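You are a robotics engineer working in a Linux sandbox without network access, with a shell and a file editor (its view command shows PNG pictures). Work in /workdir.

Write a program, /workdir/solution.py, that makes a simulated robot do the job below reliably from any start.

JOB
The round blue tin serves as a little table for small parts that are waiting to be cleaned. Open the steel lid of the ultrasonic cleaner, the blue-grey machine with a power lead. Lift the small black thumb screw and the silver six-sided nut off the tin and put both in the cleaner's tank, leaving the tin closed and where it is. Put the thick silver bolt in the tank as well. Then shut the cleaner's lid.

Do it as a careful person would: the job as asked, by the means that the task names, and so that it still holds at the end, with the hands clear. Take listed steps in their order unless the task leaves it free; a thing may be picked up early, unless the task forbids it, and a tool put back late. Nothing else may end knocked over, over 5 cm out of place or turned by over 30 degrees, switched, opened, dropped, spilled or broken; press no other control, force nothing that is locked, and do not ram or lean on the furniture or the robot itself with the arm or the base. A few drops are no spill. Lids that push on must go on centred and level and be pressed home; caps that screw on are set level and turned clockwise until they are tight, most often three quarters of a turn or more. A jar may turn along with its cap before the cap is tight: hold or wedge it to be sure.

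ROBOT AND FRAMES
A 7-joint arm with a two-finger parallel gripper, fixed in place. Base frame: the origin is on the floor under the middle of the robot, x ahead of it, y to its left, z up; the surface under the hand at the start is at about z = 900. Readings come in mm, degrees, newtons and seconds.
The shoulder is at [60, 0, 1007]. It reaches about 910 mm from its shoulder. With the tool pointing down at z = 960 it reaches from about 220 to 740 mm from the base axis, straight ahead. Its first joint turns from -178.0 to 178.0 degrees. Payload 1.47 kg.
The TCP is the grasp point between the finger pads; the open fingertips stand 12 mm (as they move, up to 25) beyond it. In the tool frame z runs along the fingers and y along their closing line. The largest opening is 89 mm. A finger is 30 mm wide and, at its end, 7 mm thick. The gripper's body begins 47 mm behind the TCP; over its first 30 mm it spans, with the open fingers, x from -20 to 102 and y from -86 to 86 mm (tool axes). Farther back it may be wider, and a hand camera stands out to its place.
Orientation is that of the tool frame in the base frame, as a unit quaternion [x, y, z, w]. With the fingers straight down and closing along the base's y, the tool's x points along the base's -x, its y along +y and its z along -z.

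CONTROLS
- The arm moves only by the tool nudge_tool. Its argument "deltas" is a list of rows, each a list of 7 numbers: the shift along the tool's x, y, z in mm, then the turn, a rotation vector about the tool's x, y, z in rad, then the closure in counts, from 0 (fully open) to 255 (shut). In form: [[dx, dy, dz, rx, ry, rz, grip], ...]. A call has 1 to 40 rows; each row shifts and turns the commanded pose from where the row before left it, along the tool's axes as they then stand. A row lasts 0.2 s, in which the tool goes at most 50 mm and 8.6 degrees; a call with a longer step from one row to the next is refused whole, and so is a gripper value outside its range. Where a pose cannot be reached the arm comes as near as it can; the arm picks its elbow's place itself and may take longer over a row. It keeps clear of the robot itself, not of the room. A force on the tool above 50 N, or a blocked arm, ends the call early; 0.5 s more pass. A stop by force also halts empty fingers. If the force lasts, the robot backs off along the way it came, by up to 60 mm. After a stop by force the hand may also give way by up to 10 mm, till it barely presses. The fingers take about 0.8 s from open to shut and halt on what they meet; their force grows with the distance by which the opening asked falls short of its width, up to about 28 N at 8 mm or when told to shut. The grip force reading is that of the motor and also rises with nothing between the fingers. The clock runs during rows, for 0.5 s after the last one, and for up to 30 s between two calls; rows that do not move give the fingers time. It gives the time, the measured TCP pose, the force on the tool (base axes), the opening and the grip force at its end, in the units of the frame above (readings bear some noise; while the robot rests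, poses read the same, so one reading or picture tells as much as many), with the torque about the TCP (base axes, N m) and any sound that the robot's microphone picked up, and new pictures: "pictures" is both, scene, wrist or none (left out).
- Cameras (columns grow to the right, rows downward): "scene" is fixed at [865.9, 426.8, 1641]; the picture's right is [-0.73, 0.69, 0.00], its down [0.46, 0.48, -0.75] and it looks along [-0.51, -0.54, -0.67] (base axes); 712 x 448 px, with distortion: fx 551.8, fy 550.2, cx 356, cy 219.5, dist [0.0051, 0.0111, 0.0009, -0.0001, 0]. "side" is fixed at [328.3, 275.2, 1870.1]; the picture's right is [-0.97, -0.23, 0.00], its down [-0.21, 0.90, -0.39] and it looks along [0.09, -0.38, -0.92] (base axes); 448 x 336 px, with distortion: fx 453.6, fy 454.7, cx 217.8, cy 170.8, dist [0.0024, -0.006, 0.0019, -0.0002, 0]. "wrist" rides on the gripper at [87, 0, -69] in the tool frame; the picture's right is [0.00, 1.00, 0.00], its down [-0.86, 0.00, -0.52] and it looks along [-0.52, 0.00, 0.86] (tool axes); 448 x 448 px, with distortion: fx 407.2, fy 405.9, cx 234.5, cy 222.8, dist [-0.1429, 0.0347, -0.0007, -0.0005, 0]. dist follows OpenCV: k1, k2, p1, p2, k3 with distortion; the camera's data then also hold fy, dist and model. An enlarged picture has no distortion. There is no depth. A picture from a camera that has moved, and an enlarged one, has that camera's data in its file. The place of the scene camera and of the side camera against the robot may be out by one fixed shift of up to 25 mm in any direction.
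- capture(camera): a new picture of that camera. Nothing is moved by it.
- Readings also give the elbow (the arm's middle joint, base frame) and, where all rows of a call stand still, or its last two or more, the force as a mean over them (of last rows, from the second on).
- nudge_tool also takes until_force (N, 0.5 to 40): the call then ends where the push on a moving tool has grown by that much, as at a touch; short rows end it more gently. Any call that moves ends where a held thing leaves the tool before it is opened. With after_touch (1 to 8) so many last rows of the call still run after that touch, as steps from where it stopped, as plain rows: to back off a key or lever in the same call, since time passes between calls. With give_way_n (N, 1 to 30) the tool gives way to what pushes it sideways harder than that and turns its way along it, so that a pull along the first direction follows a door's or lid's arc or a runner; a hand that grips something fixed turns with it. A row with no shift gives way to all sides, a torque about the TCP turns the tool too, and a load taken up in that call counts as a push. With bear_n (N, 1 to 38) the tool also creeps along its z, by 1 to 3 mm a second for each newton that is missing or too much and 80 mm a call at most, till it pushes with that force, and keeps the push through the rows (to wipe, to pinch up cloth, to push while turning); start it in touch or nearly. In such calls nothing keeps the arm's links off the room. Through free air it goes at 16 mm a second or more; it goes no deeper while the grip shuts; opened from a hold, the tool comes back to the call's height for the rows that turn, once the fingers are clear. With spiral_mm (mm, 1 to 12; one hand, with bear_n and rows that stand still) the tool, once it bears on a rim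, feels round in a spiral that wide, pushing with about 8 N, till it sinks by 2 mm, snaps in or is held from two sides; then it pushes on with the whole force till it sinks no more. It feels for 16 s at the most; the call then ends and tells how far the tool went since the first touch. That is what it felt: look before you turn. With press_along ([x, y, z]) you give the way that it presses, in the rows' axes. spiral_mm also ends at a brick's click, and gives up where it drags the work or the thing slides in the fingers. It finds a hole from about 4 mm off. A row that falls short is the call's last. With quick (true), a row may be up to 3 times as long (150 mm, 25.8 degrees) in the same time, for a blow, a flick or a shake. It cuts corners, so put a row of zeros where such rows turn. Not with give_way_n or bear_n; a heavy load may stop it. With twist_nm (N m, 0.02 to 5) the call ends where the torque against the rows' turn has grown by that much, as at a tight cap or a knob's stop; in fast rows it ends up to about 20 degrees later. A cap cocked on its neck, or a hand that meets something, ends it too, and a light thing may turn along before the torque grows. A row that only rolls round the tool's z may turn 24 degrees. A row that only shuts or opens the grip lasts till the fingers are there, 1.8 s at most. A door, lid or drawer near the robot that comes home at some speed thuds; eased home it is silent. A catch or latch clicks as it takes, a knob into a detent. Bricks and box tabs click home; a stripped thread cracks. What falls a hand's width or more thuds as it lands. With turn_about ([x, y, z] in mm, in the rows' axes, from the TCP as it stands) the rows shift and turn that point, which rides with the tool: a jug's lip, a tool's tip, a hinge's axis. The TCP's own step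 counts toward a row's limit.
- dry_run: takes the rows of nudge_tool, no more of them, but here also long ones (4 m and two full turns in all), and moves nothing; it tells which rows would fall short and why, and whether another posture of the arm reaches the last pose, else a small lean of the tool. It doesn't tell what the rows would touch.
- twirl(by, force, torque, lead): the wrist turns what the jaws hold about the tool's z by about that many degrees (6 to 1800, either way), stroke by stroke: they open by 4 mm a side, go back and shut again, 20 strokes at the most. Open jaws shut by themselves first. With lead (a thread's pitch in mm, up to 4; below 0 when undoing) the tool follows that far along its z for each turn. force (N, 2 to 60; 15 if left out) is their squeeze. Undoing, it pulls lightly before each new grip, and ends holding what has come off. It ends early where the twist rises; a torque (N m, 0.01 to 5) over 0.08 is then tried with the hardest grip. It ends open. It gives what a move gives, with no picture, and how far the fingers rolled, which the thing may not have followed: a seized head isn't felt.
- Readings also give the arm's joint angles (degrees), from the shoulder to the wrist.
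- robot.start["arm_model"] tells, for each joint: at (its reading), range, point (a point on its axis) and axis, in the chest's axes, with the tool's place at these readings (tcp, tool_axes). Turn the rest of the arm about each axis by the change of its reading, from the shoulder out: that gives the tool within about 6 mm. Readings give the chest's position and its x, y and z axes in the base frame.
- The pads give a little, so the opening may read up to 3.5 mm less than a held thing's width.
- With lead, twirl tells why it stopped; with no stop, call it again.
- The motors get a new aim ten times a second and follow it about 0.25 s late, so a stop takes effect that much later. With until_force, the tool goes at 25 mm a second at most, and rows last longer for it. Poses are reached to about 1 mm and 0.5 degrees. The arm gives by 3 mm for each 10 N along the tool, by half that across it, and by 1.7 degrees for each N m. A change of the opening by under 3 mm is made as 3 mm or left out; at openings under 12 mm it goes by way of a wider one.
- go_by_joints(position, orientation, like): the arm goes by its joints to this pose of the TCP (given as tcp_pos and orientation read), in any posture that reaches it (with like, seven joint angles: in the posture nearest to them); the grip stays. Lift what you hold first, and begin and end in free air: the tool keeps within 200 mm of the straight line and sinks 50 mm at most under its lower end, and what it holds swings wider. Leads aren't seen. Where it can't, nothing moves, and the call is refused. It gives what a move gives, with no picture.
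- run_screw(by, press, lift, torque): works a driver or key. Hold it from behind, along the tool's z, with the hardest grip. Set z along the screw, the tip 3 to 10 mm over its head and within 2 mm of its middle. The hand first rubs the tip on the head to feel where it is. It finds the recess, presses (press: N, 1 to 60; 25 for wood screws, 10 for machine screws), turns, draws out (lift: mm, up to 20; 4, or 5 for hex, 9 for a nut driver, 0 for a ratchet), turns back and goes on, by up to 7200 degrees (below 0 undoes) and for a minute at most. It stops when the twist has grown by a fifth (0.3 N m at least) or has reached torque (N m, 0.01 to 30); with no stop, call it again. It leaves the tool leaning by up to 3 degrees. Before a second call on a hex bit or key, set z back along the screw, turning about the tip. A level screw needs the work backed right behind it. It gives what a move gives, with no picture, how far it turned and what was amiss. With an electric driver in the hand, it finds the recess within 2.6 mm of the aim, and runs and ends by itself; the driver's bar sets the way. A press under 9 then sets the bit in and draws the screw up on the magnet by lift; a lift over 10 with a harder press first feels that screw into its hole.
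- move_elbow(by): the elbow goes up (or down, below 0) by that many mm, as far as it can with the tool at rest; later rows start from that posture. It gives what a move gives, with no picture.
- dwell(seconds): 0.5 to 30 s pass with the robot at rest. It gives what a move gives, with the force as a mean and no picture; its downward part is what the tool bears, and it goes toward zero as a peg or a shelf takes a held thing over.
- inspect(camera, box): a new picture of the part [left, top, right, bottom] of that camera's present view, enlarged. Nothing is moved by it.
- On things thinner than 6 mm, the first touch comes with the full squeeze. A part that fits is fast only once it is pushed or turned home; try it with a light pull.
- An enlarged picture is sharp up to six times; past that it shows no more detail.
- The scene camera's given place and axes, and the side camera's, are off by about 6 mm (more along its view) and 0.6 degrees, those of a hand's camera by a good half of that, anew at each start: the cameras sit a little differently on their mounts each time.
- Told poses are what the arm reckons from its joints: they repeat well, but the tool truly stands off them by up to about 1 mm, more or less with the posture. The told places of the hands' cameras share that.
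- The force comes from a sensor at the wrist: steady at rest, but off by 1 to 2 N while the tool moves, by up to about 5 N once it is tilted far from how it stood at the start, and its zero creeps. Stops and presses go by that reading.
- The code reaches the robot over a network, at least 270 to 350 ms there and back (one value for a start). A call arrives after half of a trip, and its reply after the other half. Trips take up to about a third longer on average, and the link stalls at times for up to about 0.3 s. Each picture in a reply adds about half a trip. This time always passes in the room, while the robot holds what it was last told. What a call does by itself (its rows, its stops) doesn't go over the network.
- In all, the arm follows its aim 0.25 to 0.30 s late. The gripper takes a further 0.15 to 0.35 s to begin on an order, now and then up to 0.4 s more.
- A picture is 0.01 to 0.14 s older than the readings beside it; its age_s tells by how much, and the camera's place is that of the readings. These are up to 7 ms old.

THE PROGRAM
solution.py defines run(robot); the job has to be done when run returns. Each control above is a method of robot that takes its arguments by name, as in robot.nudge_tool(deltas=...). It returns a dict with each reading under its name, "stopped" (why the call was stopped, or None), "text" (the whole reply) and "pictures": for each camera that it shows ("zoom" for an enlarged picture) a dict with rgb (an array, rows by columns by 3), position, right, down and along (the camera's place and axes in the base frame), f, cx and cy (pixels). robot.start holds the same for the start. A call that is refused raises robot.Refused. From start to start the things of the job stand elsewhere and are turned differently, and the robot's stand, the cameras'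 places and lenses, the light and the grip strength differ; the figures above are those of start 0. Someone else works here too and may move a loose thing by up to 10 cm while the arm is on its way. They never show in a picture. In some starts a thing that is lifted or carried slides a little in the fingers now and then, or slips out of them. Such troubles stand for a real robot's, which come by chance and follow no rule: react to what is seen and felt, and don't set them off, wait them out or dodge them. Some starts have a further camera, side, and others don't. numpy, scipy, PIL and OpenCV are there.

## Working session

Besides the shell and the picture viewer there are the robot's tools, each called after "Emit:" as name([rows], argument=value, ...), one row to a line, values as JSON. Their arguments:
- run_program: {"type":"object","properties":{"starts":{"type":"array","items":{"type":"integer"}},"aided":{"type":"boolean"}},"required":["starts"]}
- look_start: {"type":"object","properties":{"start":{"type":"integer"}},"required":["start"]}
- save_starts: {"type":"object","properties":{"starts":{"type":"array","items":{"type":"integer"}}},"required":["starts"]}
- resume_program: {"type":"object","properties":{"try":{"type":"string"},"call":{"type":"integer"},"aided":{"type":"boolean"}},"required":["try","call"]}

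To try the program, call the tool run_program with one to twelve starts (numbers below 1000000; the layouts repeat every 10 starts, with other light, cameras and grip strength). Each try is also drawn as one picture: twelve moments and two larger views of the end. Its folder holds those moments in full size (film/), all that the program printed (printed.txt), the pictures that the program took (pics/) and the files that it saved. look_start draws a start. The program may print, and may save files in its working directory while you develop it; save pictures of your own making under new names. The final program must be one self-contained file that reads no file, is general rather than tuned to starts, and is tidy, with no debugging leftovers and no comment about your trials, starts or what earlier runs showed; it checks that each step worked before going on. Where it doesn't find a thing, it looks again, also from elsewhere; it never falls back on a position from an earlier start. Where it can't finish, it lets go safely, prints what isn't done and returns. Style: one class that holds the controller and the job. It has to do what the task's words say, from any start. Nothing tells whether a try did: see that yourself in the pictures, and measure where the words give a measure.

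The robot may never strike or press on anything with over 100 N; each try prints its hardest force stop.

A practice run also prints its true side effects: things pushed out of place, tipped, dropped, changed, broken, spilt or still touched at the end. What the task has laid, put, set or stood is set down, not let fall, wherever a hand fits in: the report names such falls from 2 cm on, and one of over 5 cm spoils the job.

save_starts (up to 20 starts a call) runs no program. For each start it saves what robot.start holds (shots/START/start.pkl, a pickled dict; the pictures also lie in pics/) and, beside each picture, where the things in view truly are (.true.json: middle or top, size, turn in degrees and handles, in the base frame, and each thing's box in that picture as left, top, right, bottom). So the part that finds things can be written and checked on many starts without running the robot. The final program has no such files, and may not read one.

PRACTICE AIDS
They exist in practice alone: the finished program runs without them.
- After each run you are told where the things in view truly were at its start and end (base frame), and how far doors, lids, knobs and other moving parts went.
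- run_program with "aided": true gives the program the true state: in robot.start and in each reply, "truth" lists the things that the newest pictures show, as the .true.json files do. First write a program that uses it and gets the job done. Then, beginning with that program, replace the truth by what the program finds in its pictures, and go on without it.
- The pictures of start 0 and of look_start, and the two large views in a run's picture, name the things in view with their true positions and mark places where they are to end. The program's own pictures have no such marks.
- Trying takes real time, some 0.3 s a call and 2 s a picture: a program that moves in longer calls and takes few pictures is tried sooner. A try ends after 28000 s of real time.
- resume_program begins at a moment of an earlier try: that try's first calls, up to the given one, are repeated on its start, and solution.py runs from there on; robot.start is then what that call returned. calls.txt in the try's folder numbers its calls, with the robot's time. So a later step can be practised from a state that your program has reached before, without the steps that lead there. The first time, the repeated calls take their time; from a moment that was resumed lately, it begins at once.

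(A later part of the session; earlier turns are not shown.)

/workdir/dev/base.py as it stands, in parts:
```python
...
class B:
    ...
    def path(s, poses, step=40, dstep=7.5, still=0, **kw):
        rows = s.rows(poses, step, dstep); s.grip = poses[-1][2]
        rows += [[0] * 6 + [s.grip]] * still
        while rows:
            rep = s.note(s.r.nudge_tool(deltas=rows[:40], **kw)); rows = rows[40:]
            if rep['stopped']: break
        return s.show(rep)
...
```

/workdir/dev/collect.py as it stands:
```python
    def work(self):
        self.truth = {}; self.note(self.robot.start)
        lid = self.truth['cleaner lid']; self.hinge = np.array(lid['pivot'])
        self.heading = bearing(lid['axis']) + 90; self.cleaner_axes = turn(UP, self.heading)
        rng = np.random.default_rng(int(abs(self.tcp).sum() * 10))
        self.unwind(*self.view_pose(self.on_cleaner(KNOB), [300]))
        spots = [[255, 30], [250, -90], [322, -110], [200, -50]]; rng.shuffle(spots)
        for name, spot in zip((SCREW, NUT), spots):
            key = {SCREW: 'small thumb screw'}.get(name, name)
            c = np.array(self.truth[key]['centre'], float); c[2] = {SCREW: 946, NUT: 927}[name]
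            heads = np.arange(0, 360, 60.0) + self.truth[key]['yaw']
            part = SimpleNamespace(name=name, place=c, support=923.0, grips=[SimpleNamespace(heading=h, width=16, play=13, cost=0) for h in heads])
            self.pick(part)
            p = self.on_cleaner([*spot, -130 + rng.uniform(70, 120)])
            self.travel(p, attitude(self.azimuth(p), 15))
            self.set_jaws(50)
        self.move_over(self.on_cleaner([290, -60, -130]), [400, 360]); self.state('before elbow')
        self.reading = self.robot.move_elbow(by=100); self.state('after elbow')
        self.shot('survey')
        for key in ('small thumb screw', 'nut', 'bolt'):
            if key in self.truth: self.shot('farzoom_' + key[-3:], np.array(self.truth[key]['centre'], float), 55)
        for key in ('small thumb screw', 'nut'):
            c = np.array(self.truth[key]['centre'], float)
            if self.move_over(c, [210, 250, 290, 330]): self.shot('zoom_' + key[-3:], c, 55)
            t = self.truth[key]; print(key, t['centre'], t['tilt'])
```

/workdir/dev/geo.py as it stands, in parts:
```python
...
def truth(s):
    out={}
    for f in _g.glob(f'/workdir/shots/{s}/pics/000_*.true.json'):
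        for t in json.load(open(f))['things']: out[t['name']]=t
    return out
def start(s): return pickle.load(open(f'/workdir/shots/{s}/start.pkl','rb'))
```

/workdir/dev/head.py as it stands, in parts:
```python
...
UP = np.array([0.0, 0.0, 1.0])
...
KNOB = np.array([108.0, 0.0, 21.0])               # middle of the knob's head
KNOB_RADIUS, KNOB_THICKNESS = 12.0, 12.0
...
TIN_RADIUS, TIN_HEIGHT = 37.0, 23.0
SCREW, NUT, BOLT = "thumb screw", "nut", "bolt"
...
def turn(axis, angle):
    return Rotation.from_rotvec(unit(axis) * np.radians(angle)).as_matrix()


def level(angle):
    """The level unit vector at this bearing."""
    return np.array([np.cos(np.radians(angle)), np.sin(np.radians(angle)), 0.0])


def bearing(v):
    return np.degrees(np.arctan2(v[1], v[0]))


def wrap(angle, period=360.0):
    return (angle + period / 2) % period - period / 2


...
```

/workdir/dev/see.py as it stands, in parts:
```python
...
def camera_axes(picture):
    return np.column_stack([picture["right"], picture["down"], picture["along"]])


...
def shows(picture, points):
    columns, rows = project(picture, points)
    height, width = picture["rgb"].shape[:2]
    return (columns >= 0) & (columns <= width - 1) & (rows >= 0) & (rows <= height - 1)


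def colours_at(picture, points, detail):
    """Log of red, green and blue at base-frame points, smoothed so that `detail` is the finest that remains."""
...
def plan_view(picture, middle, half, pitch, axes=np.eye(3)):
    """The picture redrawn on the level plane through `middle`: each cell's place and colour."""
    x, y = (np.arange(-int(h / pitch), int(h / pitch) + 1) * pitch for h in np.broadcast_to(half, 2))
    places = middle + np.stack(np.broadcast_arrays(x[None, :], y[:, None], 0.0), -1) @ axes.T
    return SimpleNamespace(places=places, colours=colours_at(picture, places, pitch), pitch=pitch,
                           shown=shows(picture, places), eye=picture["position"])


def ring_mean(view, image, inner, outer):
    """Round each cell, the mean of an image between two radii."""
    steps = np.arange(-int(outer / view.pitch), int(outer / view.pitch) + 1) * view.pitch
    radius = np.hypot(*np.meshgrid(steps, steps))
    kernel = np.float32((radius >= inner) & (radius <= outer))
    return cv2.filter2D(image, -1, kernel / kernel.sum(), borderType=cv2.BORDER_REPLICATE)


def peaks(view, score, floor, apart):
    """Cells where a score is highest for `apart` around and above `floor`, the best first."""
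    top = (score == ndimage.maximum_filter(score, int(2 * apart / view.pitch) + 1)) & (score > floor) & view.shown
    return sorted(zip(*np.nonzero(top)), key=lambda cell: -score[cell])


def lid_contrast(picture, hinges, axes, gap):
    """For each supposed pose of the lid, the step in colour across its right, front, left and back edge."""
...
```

```bash
cd /workdir && sed -i 's/\[:14\]/[:30]/' dev/see.py && cat >> dev/see.py <<'E'


def find_knob(picture, near):
    """The middle of the knob's top, seen from above."""
    view = plan_view(picture, near, 35, 0.3)
    grey = view.colours.mean(axis=-1)
    step = (ring_mean(view, grey, KNOB_RADIUS + 0.3, KNOB_RADIUS + 2)
            - ring_mean(view, grey, KNOB_RADIUS - 2, KNOB_RADIUS - 0.3))
    cells = peaks(view, step, 0.35, 10)
    return view.places[cells[0]] if cells else None
E
cat > dev/t_kn.py <<'E'
import sys,glob,time,pickle; sys.path.insert(0,'dev')
exec(open('dev/head.py').read()+open('dev/see.py').read())
np.set_printoptions(precision=1,suppress=True,linewidth=190)
for d in sorted(glob.glob('runs/00[5678]_*')):
    fs=sorted(glob.glob(d+'/*knob[012].pkl'))
    if len(fs)<3: continue
    D=[pickle.load(open(f,'rb')) for f in fs]; lid=D[0]['truth']['cleaner lid']; h=bearing(lid['axis'])+90; A=turn(UP,h); k=np.array(lid['pivot'])+A@(KNOB+6*UP)
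    seen=[find_knob(x['pic'],k+[3,-4,0]) for x in D]
    M=np.vstack([np.c_[np.eye(2),-camera_axes(x['pic'])[:2,:2]] for x in D]); b=np.concatenate([p[:2] for p in seen])
    sol,res=np.linalg.lstsq(M,b,rcond=None)[:2]
    # heading + height
    pic=D[0]['pic']; best=[]
    G=np.array(list(product(np.arange(-3,3.01,.15),np.arange(-9,9.1,1.5),(-1,0,1),(-1,0,1))))
    ax=np.array([turn(UP,h+g) for g in G[:,0]]); top=seen[0]+np.c_[G[:,2:],G[:,1]]
    sd=lid_contrast(pic,top-ax@(KNOB+6*UP),ax,1.0); i=sd.sum(1).argmax()
    print(d[5:],'raw',(seen[0]-k)[:2]@A[:2,:2],'knob err',(sol[:2]-k[:2])@A[:2,:2],'cam',sol[2:],'res %.1f'%np.sqrt(res[0]/2),'fit',G[i].round(2).tolist(),(sd[i]*100).astype(int))
    for f in sorted(glob.glob(d+'/*_lid.pkl')):
        x=pickle.load(open(f,'rb')); pic=dict(x['pic']); pic['position']=pic['position']+camera_axes(pic)[:,:2]@sol[2:]
        hinge=np.r_[sol[:2],k[2]]-A@(KNOB+6*UP); an=np.arange(-6,110,.5); ax=np.array([A@turn([0,-1,0],a) for a in an])
        out=[]
        for gap in (1.5,2.5):
            sd=lid_contrast(pic,np.tile(hinge,(len(an),1)),ax,gap); sc=sd[:,:3].mean(1); i=sc.argmax(); far=np.abs(an-an[i])>6
            out+=['| %.1f'%an[i],(sd[i]*100).astype(int),'next %.0f %.2f'%(an[far][sc[far].argmax()],sc[far].max())]
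        print('      lid',x['truth']['cleaner lid']['now'],*out)
E
python dev/t_kn.py
```

```text
005_start5 raw [-4.9  1.8] knob err [-2.2 -0.2] cam [ 2.6 -2.3] res 0.1 fit [-0.3, -1.5, 0.0, 0.0] [56 51 53 18]
      lid 99.2 | 6.5 [40  0 34  0] next 96 0.13 | 7.0 [57 -1 52 27] next 0 0.17
      lid -0.0 | 0.0 [53 54 55 21] next 6 0.04 | -1.5 [51 59 54 20] next 5 0.28
006_start6 raw [ 1.1 -0.7] knob err [-0.6  0.1] cam [-0.8  1.7] res 0.0 fit [-0.0, 1.5, 0.0, 0.0] [54 54 51 24]
      lid 98.8 | 9.0 [28  0 27  0] next 20 0.15 | 8.5 [48 -5 43 29] next 20 0.24
      lid -0.0 | 1.5 [58 58 51 25] next -5 0.28 | 1.0 [57 59 55 24] next -6 0.37
006_start8 raw [0.9 0.4] knob err [-2.  -0.3] cam [-0.3  2.9] res 0.1 fit [-0.0, -1.5, 0.0, 0.0] [56 51 54 23]
      lid 98.9 | 7.0 [ 31   0  39 -31] next 95 0.16 | 7.0 [49 -2 57 -3] next 95 0.18
007_start0 raw [-4.5 -0.4] knob err [-1.1  0.2] cam [ 0.1 -3.5] res 0.0 fit [-0.3, -1.5, 0.0, 0.0] [53 46 53 21]
      lid 99.3 | 6.0 [ 37   0  22 -39] next 19 0.12 | 6.0 [ 53  -2  44 -15] next 20 0.19
      lid -0.0 | -1.5 [30 54 44 17] next 5 0.13 | -2.5 [45 59 52 19] next 4 0.32
007_start1 raw [1.4 1.4] knob err [-1.6 -0.1] cam [0.2 3.3] res 0.1 fit [-0.0, 1.5, 0.0, 0.0] [59 59 58 26]
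      lid 98.8 | 9.5 [31  0 32 11] next 94 0.10 | 9.0 [49 -7 47 38] next 20 0.20
      lid -0.0 | 2.0 [57 59 57 23] next -4 0.29 | 1.5 [55 59 58 24] next -5 0.41
007_start18 raw [ 1.3 -0.5] knob err [-0.8 -0.8] cam [-0.6  2.2] res 0.2 fit [-0.0, 3.0, -1.0, 0.0] [59 55 54 28]
      lid 99.5 | 10.0 [21  0 34 51] next 94 0.10 | 9.5 [32 -5 52 53] next 20 0.19
      lid -0.0 | 2.0 [18 59 57 10] next -4 0.25 | 2.5 [42 59 54 20] next -4 0.39
007_start2 raw [-2.6  0.4] knob err [-2.5  0.7] cam [-0.1 -0.2] res 0.1 fit [-0.45, -4.5, 0.0, 0.0] [59 52 46 23]
      lid 99.2 | 6.0 [ 38   0  30 -51] next 96 0.12 | 5.5 [ 55  -2  49 -42] next -1 0.18
      lid -0.0 | -2.5 [31 56 46  9] next 4 0.11 | -3.0 [47 59 54 18] next 4 0.30
007_start3 raw [-4.7  3.7] knob err [-1.  -0.6] cam [ 5.1 -2.4] res 0.2 fit [-0.0, 1.5, 0.0, 0.0] [48 47 55 28]
      lid 99.0 | 8.5 [28  0 33 43] next 94 0.11 | 8.0 [46 -2 48 50] next 96 0.16
      lid -0.0 | 2.0 [43 57 56 15] next -4 0.15 | -0.5 [56 59 55 21] next 6 0.32
007_start4 raw [ 1.5 -2.2] knob err [-1.4  0.4] cam [-3.6  1.5] res 0.1 fit [-0.0, 1.5, 0.0, 0.0] [58 57 56 29]
      lid 99.1 | 9.0 [26  0 34 28] next 20 0.16 | 8.5 [43 -4 50 47] next 21 0.25
007_start7 raw [-6.9 -1.8] knob err [-2.5  0.3] cam [ 0.1 -4.8] res 0.1 fit [-0.3, -1.5, 0.0, 0.0] [49 50 52 23]
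      lid 100.0 | 6.0 [ 37   0  32 -46] next 96 0.14 | 5.5 [ 54  -2  51 -21] next 95 0.19
      lid -0.0 | -2.0 [35 56 49 13] next 4 0.06 | -3.0 [49 59 53 20] next 4 0.30
007_start9 raw [ 1.2 -0.7] knob err [-1.6  0.4] cam [-1.7  2.7] res 0.1 fit [0.15, 4.5, -1.0, 0.0] [57 56 56 25]
      lid 99.6 | 10.5 [21  0 30 48] next 94 0.13 | 10.5 [33 -6 47 53] next 20 0.20
008_start14 raw [-0.9  1.4] knob err [-1.8 -0.1] cam [1.1 1.6] res 0.2 fit [-0.15, 4.5, 0.0, 0.0] [59 55 57 27]
      lid 99.6 | 10.0 [28  0 24 49] next 22 0.11 | 9.5 [46 -7 37 53] next 20 0.20
      lid -0.0 | 2.5 [57 59 46  9] next -4 0.17 | 2.5 [56 59 53 18] next -4 0.37
008_start4 raw [ 1.5 -2.2] knob err [-1.4  0.4] cam [-3.6  1.5] res 0.1 fit [-0.0, 1.5, 0.0, 0.0] [58 57 56 29]
      lid 99.1 | 9.0 [26  0 33 13] next 20 0.17 | 8.5 [43 -6 49 39] next 20 0.25
008_start9 raw [ 1.2 -0.7] knob err [-1.6  0.4] cam [-1.7  2.7] res 0.1 fit [0.15, 4.5, -1.0, 0.0] [55 55 57 24]
      lid 98.8 | 10.5 [21  0 30 45] next 94 0.13 | 10.5 [33 -4 47 54] next 21 0.21
      lid -0.0 | 4.0 [42 59 52  6] next -2 0.22 | 4.0 [51 59 56 14] next -2 0.39
```

```bash
cd /workdir && cat > dev/parts.py <<'E'


def find_tin(picture, middle, half):
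    """The middle of the tin's top: a disc much bluer than all round it."""
    view = plan_view(picture, middle, half, 1.5)
    blue = view.colours[..., 2] - view.colours[..., 0]
    step = ring_mean(view, blue, 0.6 * TIN_RADIUS, TIN_RADIUS) - ring_mean(view, blue, TIN_RADIUS + 1, TIN_RADIUS + 14)
    cells = peaks(view, step, 0.45, 30)
    return view.places[cells[0]] if cells else None


def bar_kernel(view, heading, length, width):
    """The cells covered by a bar at this heading."""
    reach = int(np.hypot(length, width) / 2 / view.pitch)
    x, y = np.meshgrid(*[np.arange(-reach, reach + 1) * view.pitch] * 2)
    cosine, sine, _ = level(heading)
    return np.uint8((np.abs(x * cosine + y * sine) <= length / 2) & (np.abs(y * cosine - x * sine) <= width / 2))


def bar_mean(view, image, heading, length, width):
    kernel = np.float32(bar_kernel(view, heading, length, width))
    return cv2.filter2D(image, -1, kernel / kernel.sum(), borderType=cv2.BORDER_REPLICATE)


def excess(view, image, length):
    """How much an image rises over its background; whatever runs straight for `length` counts as background."""
    lines = [bar_kernel(view, heading, length, view.pitch) for heading in range(0, 180, 10)]
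    opened = [cv2.morphologyEx(image, cv2.MORPH_OPEN, line, borderType=cv2.BORDER_REPLICATE) for line in lines]
    return image - np.max(opened, axis=0)


def round_about(view, image, cell, radius, count=72):
    """An image's values on a circle round a cell."""
    offsets = np.array([level(angle)[1::-1] for angle in np.arange(count) * 360 / count]) * radius / view.pitch
    return ndimage.map_coordinates(image, (cell + offsets).T, order=1, mode="nearest")


def spot_parts(name, picture, middle, half):
    """Places that are worth a closer look for a part, the most likely first."""
    view = plan_view(picture, middle, half, 1.5)
    length = 75 if name == BOLT else 36
    bright, dark = excess(view, view.colours.min(axis=-1), length), excess(view, -view.colours.max(axis=-1), length)
    if name == BOLT:
        marked = np.minimum(bright + dark, 0.2)
        score = np.max([3 * bar_mean(view, marked, heading, 54, 9) - 2 * bar_mean(view, marked, heading, 80, 26)
                        for heading in range(0, 180, 10)], axis=0)
    else:
        marked = np.minimum(dark, 0.7) if name == SCREW else np.minimum(bright, 0.3)
        score = ring_mean(view, marked, 0, 8) - ring_mean(view, bright + dark, 16, 24)
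    return [view.places[cell] for cell in peaks(view, score, 0.03, 25)]


def grip(heading, width, play, cost=0.0):
    """A way to take a part: the hand's heading, the part's width between the fingers and the room left round it."""
    return SimpleNamespace(heading=heading, width=width, play=play, cost=cost)


def measure_screw(picture, middle):
    """The thumb screw: a small black thing on its own, round from above, or with its shank out if it lies."""
    view = plan_view(picture, middle, 50, 0.5)
    value = view.colours.max(axis=-1)
    black = ndimage.binary_fill_holes(ndimage.binary_closing(excess(view, -value, 36) > 0.35, iterations=3))
    labels, count = ndimage.label(ndimage.binary_opening(black, iterations=3) & view.shown)
    for label in range(1, count + 1):
        blob = labels == label
        depth, gap = (ndimage.distance_transform_edt(mask) * view.pitch for mask in (blob, ~blob))
        alone = np.mean(value[(gap > 2) & (gap < 4)] > np.median(value[blob]) + 0.3) > 0.93
        places = view.places[blob]
        head = view.places[depth > 0.8 * depth.max()].mean(axis=0)
        spread = np.linalg.norm(places - head, axis=1)
        if alone and 110 < len(places) * view.pitch ** 2 < 330 and 4 < depth.max() < 10 and spread.max() < 26:
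            if spread.max() < 13:
                return head, [grip(heading, 16.5, 13) for heading in range(0, 360, 15)]
            shank = bearing(places[spread > 12].mean(axis=0) - head)
            return head, [grip(shank + angle, 16.5, 13) for angle in (0, 180)]
    return None


def measure_nut(picture, middle):
    """The nut: a bright ring round a hole, or one bright flat with nothing near it if it stands on edge."""
    view = plan_view(picture, middle, 50, 0.4)
    white = view.colours.min(axis=-1)
    face, hole, outside = (ring_mean(view, white, *radii) for radii in ((4.8, 7.5), (0, 3.5), (9.8, 12)))
    for cell in peaks(view, 2 * face - hole - outside, 0.4, 10):
        if np.mean(round_about(view, white, cell, 6) > round_about(view, white, cell, 11) + 0.05) > 0.8 \
                and face[cell] > hole[cell] + 0.2:
            corners = np.abs(round_about(view, white, cell, 8.6) - round_about(view, white, cell, 10.5))
            corner = -np.degrees(np.angle(np.fft.fft(corners)[6])) / 6
            return view.places[cell], [grip(corner + angle, 16, 13, cost=2 * abs(wrap(angle, 60)))
                                       for angle in range(0, 360, 10)]
    for cell in peaks(view, hole - outside, 0.25, 10):
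        around = [np.ptp(round_about(view, view.colours[..., c], cell, 13)) for c in range(3)]
        if max(around) < 0.3 and round_about(view, white, cell, 7).max() < hole[cell] - 0.2:
            return view.places[cell], [grip(heading, 18, 12) for heading in range(0, 360, 15)]
    return None


def measure_bolt(picture, middle):
    """The bolt: a long band of fine thread, with the bright flat of its head at one end."""
    view = plan_view(picture, middle, 60, 0.25)
    grey = view.colours.mean(axis=-1)
    ripple = np.abs(grey - cv2.GaussianBlur(grey, (0, 0), 0.6 / view.pitch))
    ripple = ndimage.median_filter(ring_mean(view, ripple, 0, 0.8)[::2, ::2], 9)
    labels, count = ndimage.label(ripple > max(0.35 * ripple.max(), 0))
    for label in range(1, count + 1):
        places = view.places[::2, ::2][labels == label]
        if len(places) < 500: continue
        centre = places.mean(axis=0)
        along = np.linalg.svd(places - centre, full_matrices=False)[2][0]
        ends = np.percentile((places - centre) @ along, [1, 99])
        width = len(places) * 0.25 / np.ptp(ends)
        return centre + ends.mean() * along, [grip(bearing(along), np.ptp(ends), width, cost=np.median(ripple[labels == label]))], ripple
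    return None
E
cat > dev/t_parts.py <<'E'
import sys,glob,time,pickle; sys.path.insert(0,'dev')
exec(open('dev/head.py').read()+open('dev/see.py').read()+open('dev/parts.py').read())
np.set_printoptions(precision=1,suppress=True,linewidth=190)
KEY={SCREW:'small thumb screw',NUT:'nut',BOLT:'bolt'}; TAG={'rew':SCREW,'nut':NUT,'olt':BOLT}
FN={SCREW:measure_screw,NUT:measure_nut,BOLT:measure_bolt}
name=TAG[sys.argv[1]]; files=sorted(glob.glob('runs/00[5-9]_*/*zoom_*.pkl')+glob.glob('runs/01*/*zoom_*.pkl'))
def centre(pic,z):
    h,w=pic['rgb'].shape[:2]; r=camera_axes(pic)@[(w/2-pic['cx'])/pic['f'],(h/2-pic['cy'])/pic['f'],1]; return pic['position']+r*(z-pic['position'][2])/r[2]
errs=[];t0=time.time()
for f in files:
    if '008_start4' in f or '007_start9' in f and int(f.split('/')[-1][:2])>25: continue
    d=pickle.load(open(f,'rb')); pic=d['pic']; t=d['truth'].get(KEY[name]); own=t and f.endswith(sys.argv[1]+'.pkl')
    c=np.array(t['centre'],float) if t else np.array([0,0,905.]); z=c[2]+({SCREW:10 if c[2]>930 else 0,NUT:4,BOLT:0}[name]); z=min(z,946)
    if not own and z>935 and name!=SCREW: z=908
    r=FN[name](pic,centre(pic,z))
    if r is None:
        if own: print('MISS',f,t['tilt'],c)
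        continue
    e=(r[0]-c)[:2]
    if np.linalg.norm(e)>14: print('FALSE',f,r[0],c)
    elif own:
        g=r[1][0]; per={SCREW:180,NUT:60,BOLT:180}[name]
        errs.append('%s:%.0f,%.0f/%.0f'%(f[7:].replace('_start','s').split('/')[0]+('f' if 'far' in f else ''),*e,wrap(g.heading-t['yaw'],per))+('[%d]'%len(r[1]) if name!=BOLT else ' %.0fx%.1f r%.3f'%(g.width,g.play,g.cost)))
print(' | '.join(errs)); print(time.time()-t0,len(files))
E
python dev/t_parts.py rew & python dev/t_parts.py nut > /tmp/nut.txt; wait; cat /tmp/nut.txt; python dev/t_parts.py olt
```

```text
MISS runs/007_start0/11_zoom_rew.pkl 0 [650.  34. 936.]
MISS runs/007_start7/11_zoom_rew.pkl 0 [400. 590. 936.]
MISS runs/009_start12/02_farzoom_rew.pkl 74 [424. 741. 906.]
MISS runs/009_start6/02_farzoom_rew.pkl 90 [ 381. -411.  908.]
5s5:-4,-2/45[24] | 6s6:0,-2/-45[24] | 6s8:1,-1/-45[24] | 7s1:2,2/45[24] | 7s18:1,-2/-45[24] | 7s2:-1,-1/45[24] | 7s3:-6,0/45[24] | 7s4:2,-5/-90[24] | 7s9:2,-2/-90[24] | 8s14:0,2/-90[24] | 8s9:2,-2/-90[24] | 9s0f:-4,1/-61[24] | 9s0:-4,-0/-61[24] | 9s1f:6,8/-53[2] | 9s1:2,6/-54[2] | 9s12:2,7/-89[2] | 9s19f:-7,-3/-12[24] | 9s19:-5,-0/-12[24] | 9s3f:-10,7/86[2] | 9s3:-10,6/-83[2] | 9s6:-2,5/89[2] | 9s8f:-2,-8/-84[2] | 9s8:-2,-8/-85[2]
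2.2396886348724365 97
5s5:-5,-1/-2[36] | 6s6:1,-2/-2[36] | 6s8:2,-1/-2[36] | 7s0:-4,-1/-2[36] | 7s1:1,3/-2[36] | 7s18:1,-1/-1[36] | 7s2:-2,-0/-1[36] | 7s3:-7,0/-1[36] | 7s4:2,-3/-2[36] | 7s7:-3,-5/-1[36] | 7s9:2,-1/-6[36] | 8s14:-0,2/-3[36] | 8s9:2,-0/-5[36] | 9s0f:-5,2/10[24] | 9s0:0,-3/10[24] | 9s1f:1,3/2[36] | 9s1:2,2/-3[36] | 9s12f:1,-0/4[36] | 9s12:1,-0/-6[36] | 9s19f:-6,1/7[36] | 9s19:-6,1/-20[36] | 9s3f:-7,-0/-12[36] | 9s3:-6,0/-24[36] | 9s6f:1,-2/1[36] | 9s6:-0,-2/-0[36] | 9s8f:-0,-1/14[36] | 9s8:1,-0/12[36]
2.9595916271209717 97
FALSE runs/005_start5/11_zoom_rew.pkl [501.6 552.  909. ] [535. 332. 909.]
FALSE runs/005_start5/20_zoom_olt.pkl [494.3 296.5 909. ] [535. 332. 909.]
FALSE runs/006_start8/11_zoom_rew.pkl [ 584. -341.  909.] [ 482. -248.  909.]
FALSE runs/006_start8/15_zoom_nut.pkl [ 582.3 -343.5  909. ] [ 482. -248.  909.]
FALSE runs/007_start0/11_zoom_rew.pkl [648.2  71.2 909. ] [709. -32. 909.]
FALSE runs/007_start0/15_zoom_nut.pkl [648.2  67.4 909. ] [709. -32. 909.]
FALSE runs/007_start1/11_zoom_rew.pkl [376.3 620.9 909. ] [496. 385. 909.]
FALSE runs/007_start1/15_zoom_nut.pkl [379.  618.8 909. ] [496. 385. 909.]
FALSE runs/007_start18/11_zoom_rew.pkl [ 584.1 -341.4  909. ] [ 481. -248.  909.]
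FALSE runs/007_start18/15_zoom_nut.pkl [ 581.5 -344.5  909. ] [ 481. -248.  909.]
FALSE runs/007_start2/11_zoom_rew.pkl [373.8 617.3 909. ] [316. 554. 909.]
FALSE runs/007_start2/15_zoom_nut.pkl [376.  615.1 909. ] [316. 554. 909.]
FALSE runs/007_start3/11_zoom_rew.pkl [464.  517.8 909. ] [393. 593. 909.]
FALSE runs/007_start3/15_zoom_nut.pkl [440.9 545.6 909. ] [393. 593. 909.]
FALSE runs/007_start4/11_zoom_rew.pkl [648.3 128.4 909. ] [736.  -4. 909.]
FALSE runs/007_start4/15_zoom_nut.pkl [654.4 164.4 909. ] [736.  -4. 909.]
FALSE runs/007_start4/20_zoom_olt.pkl [681.7  -3.2 909. ] [736.  -4. 909.]
FALSE runs/007_start4/25_zoom_olt.pkl [652.6 -73.7 909. ] [667. -25. 909.]
FALSE runs/007_start7/11_zoom_rew.pkl [371.7 612.6 909. ] [496. 410. 909.]
FALSE runs/007_start7/15_zoom_nut.pkl [374.4 610.1 909. ] [496. 410. 909.]
MISS runs/007_start7/20_zoom_olt.pkl 0 [496. 410. 909.]
FALSE runs/007_start9/11_zoom_rew.pkl [653.1  71.4 909. ] [550. -84. 909.]
FALSE runs/007_start9/15_zoom_nut.pkl [654.8  67.4 909. ] [550. -84. 909.]
FALSE runs/008_start14/11_zoom_rew.pkl [648.2 136.1 909. ] [736.  -4. 909.]
FALSE runs/008_start14/15_zoom_nut.pkl [652.1 172.  909. ] [736.  -4. 909.]
FALSE runs/008_start14/20_zoom_olt.pkl [681.1   0.4 909. ] [736.  -4. 909.]
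FALSE runs/008_start9/11_zoom_rew.pkl [648.7  33.1 909. ] [550. -84. 909.]
FALSE runs/008_start9/15_zoom_nut.pkl [654.8  67.2 909. ] [550. -84. 909.]
FALSE runs/009_start0/02_farzoom_rew.pkl [594.  -12.6 909. ] [709. -32. 909.]
FALSE runs/009_start0/05_zoom_rew.pkl [594.1 -13.6 909. ] [709. -32. 909.]
FALSE runs/009_start1/02_farzoom_rew.pkl [346.  518.7 909. ] [496. 385. 909.]
FALSE runs/009_start1/03_farzoom_nut.pkl [308.6 588.2 909. ] [496. 385. 909.]
FALSE runs/009_start1/04_farzoom_olt.pkl [483.3 332.2 909. ] [496. 385. 909.]
FALSE runs/009_start1/05_zoom_rew.pkl [341.  516.1 909. ] [496. 385. 909.]
FALSE runs/009_start1/06_zoom_nut.pkl [360.7 594.8 909. ] [496. 385. 909.]
FALSE runs/009_start12/02_farzoom_rew.pkl [428.6 737.  909. ] [316. 554. 909.]
FALSE runs/009_start12/03_farzoom_nut.pkl [432.2 431.9 909. ] [316. 554. 909.]
FALSE runs/009_start12/04_farzoom_olt.pkl [299.  543.2 909. ] [316. 554. 909.]
FALSE runs/009_start12/05_zoom_rew.pkl [424.6 740.7 909. ] [316. 554. 909.]
FALSE runs/009_start12/06_zoom_nut.pkl [432.6 430.8 909. ] [316. 554. 909.]
FALSE runs/009_start19/02_farzoom_rew.pkl [627.1 117.6 909. ] [550. -84. 909.]
FALSE runs/009_start19/03_farzoom_nut.pkl [565.8 -14.  909. ] [550. -84. 909.]
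FALSE runs/009_start19/05_zoom_rew.pkl [628.3 118.7 909. ] [550. -84. 909.]
FALSE runs/009_start19/06_zoom_nut.pkl [565.4 -13.8 909. ] [550. -84. 909.]
FALSE runs/009_start3/02_farzoom_rew.pkl [577.1 452.9 909. ] [393. 593. 909.]
FALSE runs/009_start3/03_farzoom_nut.pkl [436.4 474.4 909. ] [393. 593. 909.]
FALSE runs/009_start3/05_zoom_rew.pkl [578.8 454.5 909. ] [393. 593. 909.]
FALSE runs/009_start3/06_zoom_nut.pkl [436.8 476.6 909. ] [393. 593. 909.]
FALSE runs/009_start6/02_farzoom_rew.pkl [ 381.7 -412.6  909. ] [ 254. -466.  909.]
FALSE runs/009_start6/03_farzoom_nut.pkl [ 426.  -492.2  909. ] [ 254. -466.  909.]
FALSE runs/009_start6/05_zoom_rew.pkl [ 383.2 -411.   909. ] [ 254. -466.  909.]
FALSE runs/009_start6/06_zoom_nut.pkl [ 421.9 -494.1  909. ] [ 254. -466.  909.]
FALSE runs/009_start8/02_farzoom_rew.pkl [ 531.8 -392.8  909. ] [ 482. -248.  909.]
FALSE runs/009_start8/03_farzoom_nut.pkl [ 578.5 -296.6  909. ] [ 482. -248.  909.]
FALSE runs/009_start8/05_zoom_rew.pkl [ 532.7 -393.1  909. ] [ 482. -248.  909.]
FALSE runs/009_start8/06_zoom_nut.pkl [ 580.1 -295.1  909. ] [ 482. -248.  909.]
6s6:1,-1/1 54x6.5 r0.100 | 6s8:1,-0/1 57x7.1 r0.069 | 6s8:1,-1/0 57x6.6 r0.075 | 6s8:1,-0/0 57x6.4 r0.076 | 6s8:1,-1/1 57x6.6 r0.075 | 6s8:1,-1/0 57x6.5 r0.075 | 6s8:1,-1/1 57x6.9 r0.074 | 7s0:-4,-1/0 56x8.9 r0.052 | 7s1:2,2/2 58x7.5 r0.091 | 7s18:3,1/1 57x6.5 r0.109 | 7s2:-1,-1/0 57x6.8 r0.053 | 7s3:-3,-5/-11 65x7.5 r0.076 | 7s4:-0,-6/-5 59x6.6 r0.078 | 7s4:-0,-6/-5 59x6.9 r0.080 | 7s4:-1,-6/-5 59x6.6 r0.077 | 7s4:-1,-6/-5 59x6.7 r0.077 | 7s9:-0,-3/0 58x7.0 r0.072 | 7s9:-1,-3/4 59x7.4 r0.065 | 8s9:-0,-3/1 59x6.6 r0.075 | 9s0f:-6,2/0 54x7.5 r0.055 | 9s19f:-6,1/0 57x6.8 r0.107 | 9s3f:-5,-2/-0 53x7.6 r0.110 | 9s6f:0,-2/1 54x3.4 r0.085 | 9s8f:1,-0/2 57x4.5 r0.086
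10.073269128799438 97
```

```bash
cd /workdir && python - <<'E'
s=open('dev/parts.py').read()
s=s[:s.index('def measure_bolt')]+'''def measure_bolt(picture, middle):
    """The bolt: a long band that ripples with the pitch of its thread, and the bright flat of the head at one end."""
    fine = plan_view(picture, middle, 56, 0.25)
    grey = fine.colours.mean(axis=-1)
    grey -= cv2.GaussianBlur(grey, (0, 0), THREAD_PITCH / 2 / fine.pitch)
    view = plan_view(picture, middle, 56, 0.5)
    bands = []
    for heading in range(0, 180, 10):
        phase = np.float32(2 * np.pi / THREAD_PITCH * (fine.places - middle) @ level(heading))
        waves = [cv2.GaussianBlur(grey * wave(phase), (0, 0), 1.0 / fine.pitch)[::2, ::2] for wave in (np.cos, np.sin)]
        ripple = cv2.morphologyEx(np.hypot(*waves), cv2.MORPH_OPEN, bar_kernel(view, heading, 12, view.pitch))
        bands.append((bar_mean(view, ripple, heading, 44, 5), ripple))
    score, ripple = max(bands, key=lambda band: band[0].max())
    labels, _ = ndimage.label(ripple > 0.45 * score.max())
    places = view.places[labels == max(labels.flat[score.argmax()], 1)]
    if score.max() < 0.002 or len(places) < 100:
        return None
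    centre = places.mean(axis=0)
    along = np.linalg.svd(places - centre, full_matrices=False)[2][0]
    ends = np.percentile((places - centre) @ along, [0.5, 99.5])
    shank = centre + ends.mean() * along
    flats = colours_at(picture, shank + np.outer([-29, 29], along), 3.0).min(axis=-1)
    along *= np.sign(flats[1] - flats[0])
    return shank + 4 * along, [grip(bearing(along), np.ptp(ends), len(places) / 4 / np.ptp(ends), score.max())]
'''
s=s.replace("\n\ndef find_tin","\nTHREAD_PITCH = 1.5\n\n\ndef find_tin",1)
open('dev/parts.py','w').write(s)
s=open('dev/t_parts.py').read()
s=s.replace("print('FALSE',f,r[0],c)","errs.append('FALSE %s'%f[7:].replace('_start','s')[:-4]+(' %.0fx%.1f r%.3f'%(r[1][0].width,r[1][0].play,r[1][0].cost) if name==BOLT else ''))").replace("BOLT:180}","BOLT:360}")
open('dev/t_parts.py','w').write(s)
E
python dev/t_parts.py olt
cat > dev/t_s.py <<'E'
import sys,glob,time,pickle; sys.path.insert(0,'dev')
exec(open('dev/head.py').read()+open('dev/see.py').read()+open('dev/parts.py').read())
ims=[]
for f in ['runs/007_start0/11_zoom_rew.pkl','runs/007_start7/11_zoom_rew.pkl','runs/007_start1/11_zoom_rew.pkl','runs/007_start2/11_zoom_rew.pkl','runs/009_start6/02_farzoom_rew.pkl','runs/009_start8/05_zoom_rew.pkl']:
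    d=pickle.load(open(f,'rb')); c=np.array(d['truth']['small thumb screw']['centre'],float); c[2]+=10*(c[2]>930)
    v=plan_view(d['pic'],c,50,0.5); val=v.colours.max(-1); e=excess(v,-val,36)
    ims.append(np.vstack([np.uint8(np.clip((val-3.3)*110,0,255)),np.uint8(np.clip(e*300,0,255)),np.uint8(e>0.35)*255]))
cv2.imwrite('/tmp/m.png',cv2.resize(np.hstack(ims),None,fx=1.4,fy=1.4))
E
python dev/t_s.py
```

```text
FALSE 5s5/11_zoom_rew 19x8.6 r0.004 | FALSE 5s5/15_zoom_nut 18x9.8 r0.003 | 5s5:-7,0/179 52x4.2 r0.034 | FALSE 6s6/11_zoom_rew 47x6.6 r0.003 | 6s6:-1,-2/-178 53x5.0 r0.062 | FALSE 6s8/11_zoom_rew 26x7.5 r0.003 | FALSE 6s8/15_zoom_nut 34x8.9 r0.003 | 6s8:1,1/-179 52x4.8 r0.030 | 6s8:1,-0/-179 52x5.1 r0.028 | 6s8:1,0/-179 52x5.3 r0.028 | 6s8:1,0/-179 52x5.4 r0.028 | 6s8:1,0/-179 52x5.1 r0.028 | 6s8:1,0/-179 52x5.2 r0.029 | FALSE 7s0/11_zoom_rew 19x5.5 r0.032 | 7s0:-5,-2/180 52x5.0 r0.043 | FALSE 7s1/11_zoom_rew 13x8.1 r0.004 | FALSE 7s1/15_zoom_nut 50x8.3 r0.003 | 7s1:1,2/-176 53x6.1 r0.037 | FALSE 7s18/11_zoom_rew 79x10.7 r0.003 | FALSE 7s18/15_zoom_nut 47x7.0 r0.003 | 7s18:3,3/-179 53x4.5 r0.072 | FALSE 7s2/11_zoom_rew 15x4.0 r0.002 | FALSE 7s2/15_zoom_nut 18x5.7 r0.005 | 7s2:-2,-2/-177 53x7.0 r0.018 | FALSE 7s3/11_zoom_rew 52x9.1 r0.003 | FALSE 7s3/15_zoom_nut 16x7.5 r0.019 | 7s3:-7,-1/-180 53x4.9 r0.055 | FALSE 7s4/11_zoom_rew 40x11.0 r0.003 | 7s4:0,-5/-179 50x5.6 r0.042 | 7s4:1,-5/-177 52x7.4 r0.043 | 7s4:-1,-7/179 54x5.1 r0.026 | 7s4:-1,-7/178 54x5.2 r0.026 | 7s4:-1,-7/179 54x5.1 r0.026 | 7s4:-1,-7/179 54x5.1 r0.027 | 7s7:-5,-3/-178 52x7.2 r0.025 | FALSE 7s9/11_zoom_rew 29x6.0 r0.003 | FALSE 7s9/15_zoom_nut 48x10.8 r0.002 | 7s9:1,-2/-179 50x4.0 r0.051 | 7s9:-1,-3/-176 54x3.7 r0.040 | FALSE 8s14/11_zoom_rew 50x8.6 r0.003 | 8s14:0,1/-179 51x5.7 r0.050 | FALSE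 8s9/11_zoom_rew 18x5.3 r0.003 | 8s9:1,-2/-178 50x4.0 r0.051 | FALSE 9s0/02_farzoom_rew 23x8.7 r0.002 | 9s0f:-6,-1/-179 51x5.0 r0.040 | FALSE 9s1/02_farzoom_rew 35x9.6 r0.004 | FALSE 9s1/03_farzoom_nut 23x12.6 r0.003 | 9s1f:4,2/-177 48x4.3 r0.070 | FALSE 9s1/05_zoom_rew 23x4.8 r0.005 | FALSE 9s1/06_zoom_nut 10x6.1 r0.008 | FALSE 9s12/02_farzoom_rew 20x13.9 r0.004 | 9s12f:0,-1/-180 55x7.9 r0.011 | FALSE 9s12/05_zoom_rew 22x9.4 r0.004 | FALSE 9s19/02_farzoom_rew 24x7.9 r0.004 | FALSE 9s19/03_farzoom_nut 17x4.9 r0.019 | 9s19f:-6,-0/-179 54x3.9 r0.046 | FALSE 9s19/05_zoom_rew 27x7.5 r0.004 | FALSE 9s19/06_zoom_nut 18x4.3 r0.029 | FALSE 9s3/02_farzoom_rew 23x6.0 r0.008 | FALSE 9s3/03_farzoom_nut 39x15.6 r0.003 | 9s3f:-8,-0/180 53x5.5 r0.078 | FALSE 9s3/05_zoom_rew 22x10.4 r0.009 | FALSE 9s6/02_farzoom_rew 22x6.3 r0.005 | FALSE 9s6/03_farzoom_nut 22x13.3 r0.003 | 9s6f:-3,-3/-180 56x4.0 r0.026 | FALSE 9s6/05_zoom_rew 23x6.7 r0.005 | FALSE 9s6/06_zoom_nut 14x7.4 r0.003 | FALSE 9s8/02_farzoom_rew 27x6.2 r0.005 | FALSE 9s8/03_farzoom_nut 27x16.0 r0.007 | 9s8f:2,-0/-178 53x5.0 r0.046 | FALSE 9s8/05_zoom_rew 26x8.0 r0.007 | FALSE 9s8/06_zoom_nut 20x12.7 r0.003
17.3331036567688 97
```

View /tmp/m.png

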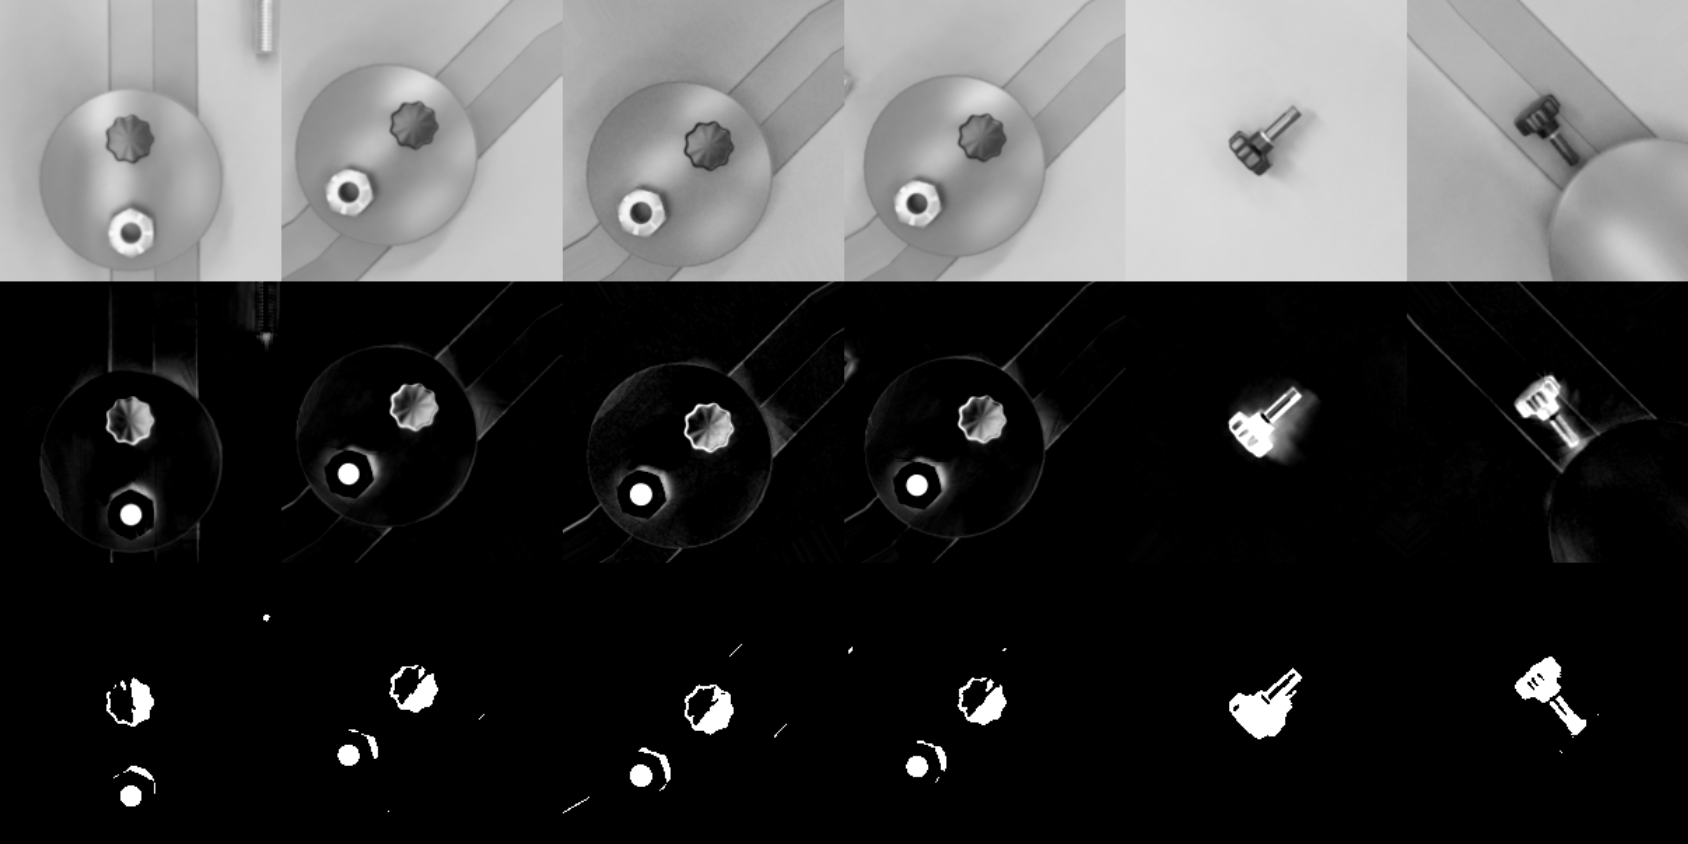

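```bash
cd /workdir && python - <<'E'
s=open('dev/parts.py').read()
s=s.replace("""    value = view.colours.max(axis=-1)
    black = ndimage.binary_fill_holes(ndimage.binary_closing(excess(view, -value, 36) > 0.35, iterations=3))
""","""    value = view.colours @ np.float32([-0.7, 0, 1.7])         # high on the bench and on the blue tin alike
    black = ndimage.binary_fill_holes(ndimage.binary_closing(excess(view, -value, 36) > 0.5, iterations=3))
""")
s=s.replace("""    if score.max() < 0.002 or len(places) < 100:""","""    if score.max() < 0.007 or len(places) < 100:""")
s=s.replace("""    shank = centre + ends""","""    if not 43 < np.ptp(ends) < 60:
        return None
    shank = centre + ends""")
open('dev/parts.py','w').write(s)
E
python dev/t_parts.py rew; python dev/t_parts.py olt | grep -c FALSE
cat > dev/t_sv.py <<'E'
import sys,glob,time,pickle; sys.path.insert(0,'dev')
exec(open('dev/head.py').read()+open('dev/see.py').read()+open('dev/parts.py').read())
KEY={SCREW:'small thumb screw',NUT:'nut',BOLT:'bolt'}
t0=time.time()
for f in sorted(glob.glob('runs/00[79]_*/*survey.pkl')):
    if '007' in f and int(f.split('/')[-1][:2]) not in (9,18): continue
    d=pickle.load(open(f,'rb')); pic=d['pic']; out=[]
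    for name in KEY:
        t=d['truth'].get(KEY[name]); c=np.array(t['centre'],float)
        if c[2]>950 or not shows(pic,c): continue
        cand=spot_parts(name,pic,np.r_[pic['position'][:2],c[2]],260)
        r=[i for i,p in enumerate(cand) if np.linalg.norm(p-c)<22]
        out.append('%s %s/%d'%(name[-3:],r[0] if r else 'NONE',len(cand)))
    tin=find_tin(pic,np.r_[pic['position'][:2],923],260)
    print(f[5:-11],*out,'tin',None if tin is None else np.round(tin-d['truth']['paste wax tin']['centre'])[:2],end=' || ')
print(time.time()-t0)
from geo import truth,start
for s in range(20):
    st=start(s); o=[]
    for cam,pic in st['pictures'].items():
        tin=find_tin(pic,np.array([400,0,923.]),700); o.append(None if tin is None else int(np.linalg.norm((tin-truth(s)['paste wax tin']['centre'])[:2])))
    print(o,end=' ')
E
python dev/t_sv.py
```

```text
MISS runs/009_start0/05_zoom_rew.pkl 180 [599. -13. 913.]
MISS runs/009_start12/02_farzoom_rew.pkl 74 [424. 741. 906.]
MISS runs/009_start19/02_farzoom_rew.pkl 180 [634. 119. 913.]
MISS runs/009_start19/05_zoom_rew.pkl 180 [634. 119. 913.]
5s5:-4,-2/45[24] | 6s6:0,-2/-45[24] | 6s8:1,-1/-45[24] | 7s0:-4,-0/-90[24] | 7s1:2,2/45[24] | 7s18:1,-2/-45[24] | 7s2:-1,-1/45[24] | 7s3:-6,0/45[24] | 7s4:2,-5/-90[24] | 7s7:-3,-5/45[24] | 7s9:2,-2/-90[24] | 8s14:0,1/-90[24] | 8s9:2,-2/-90[24] | 9s0f:-4,2/-61[24] | 9s1f:6,9/-52[2] | 9s1:2,7/-54[2] | 9s12:1,7/-87[2] | 9s3f:-10,7/87[2] | 9s3:-9,8/-87[2] | 9s6f:-4,5/-47[24] | 9s6:-3,5/90[2] | 9s8f:-3,-8/-85[2] | 9s8:-3,-8/-87[2]
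2.0486202239990234 97
0
007_start0/09 rew 0/17 nut 0/13 olt 4/14 tin [-3.  0.] || 007_start0/18 olt 3/9 tin [-1. -3.] || 007_start1/09 rew 1/19 nut 2/18 olt 8/21 tin [2. 4.] || 007_start1/18 olt 11/21 tin None || 007_start18/09 rew 0/15 nut 3/16 olt 5/19 tin [ 0. -2.] || 007_start18/18 olt 5/22 tin [ 0. -3.] || 007_start2/09 rew 1/17 nut 0/17 olt 9/15 tin [-1.  1.] || 007_start2/18 olt 7/20 tin [-1. -0.] || 007_start3/09 rew 1/18 nut 1/19 olt 8/17 tin [-8.  1.] || 007_start3/18 olt 3/20 tin [-6.  1.] || 007_start4/09 rew 0/13 nut 0/13 olt 3/14 tin [ 2. -3.] || 007_start4/18 olt 1/8 tin None || 007_start7/09 rew 1/15 nut 2/15 olt 7/14 tin [-3. -4.] || 007_start7/18 olt 10/21 tin None || 007_start9/09 rew 0/15 nut 1/12 olt 3/15 tin [ 1. -1.] || 007_start9/18 olt 8/22 tin [ 1. -2.] || 009_start0/01 rew 0/19 nut 6/17 olt 2/23 tin [-4.  1.] || 009_start1/01 rew 0/22 nut 3/17 olt 6/24 tin [2. 3.] || 009_start12/01 nut 2/20 olt 8/20 tin [ 1. -1.] || 009_start19/01 rew 0/21 nut 0/19 olt 2/18 tin [-6.  0.] || 009_start3/01 rew 0/21 nut 3/18 olt 10/17 tin [-7. -0.] || 009_start6/01 rew 0/24 nut 2/23 olt 5/21 tin [ 2. -2.] || 009_start8/01 rew 0/21 nut 0/19 olt 9/19 tin [ 1. -2.] || 10.614623308181763
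[23, 3, 24] [22, None, 22] [18, None, 7] [13, None, 24] [21, None, 15] [16, None, 26] [22, 5, 24] [26, None, 23] [32, None, 20] [15, 8, 4] [25, 11, 23] [16, None, 18] [14, None, 19] [14, 16, 7] [18, 15, 16] [13, None, 15] [6, None, 16] [33, None, 17] [11, 17, 16] [39, 7, 13] 
```

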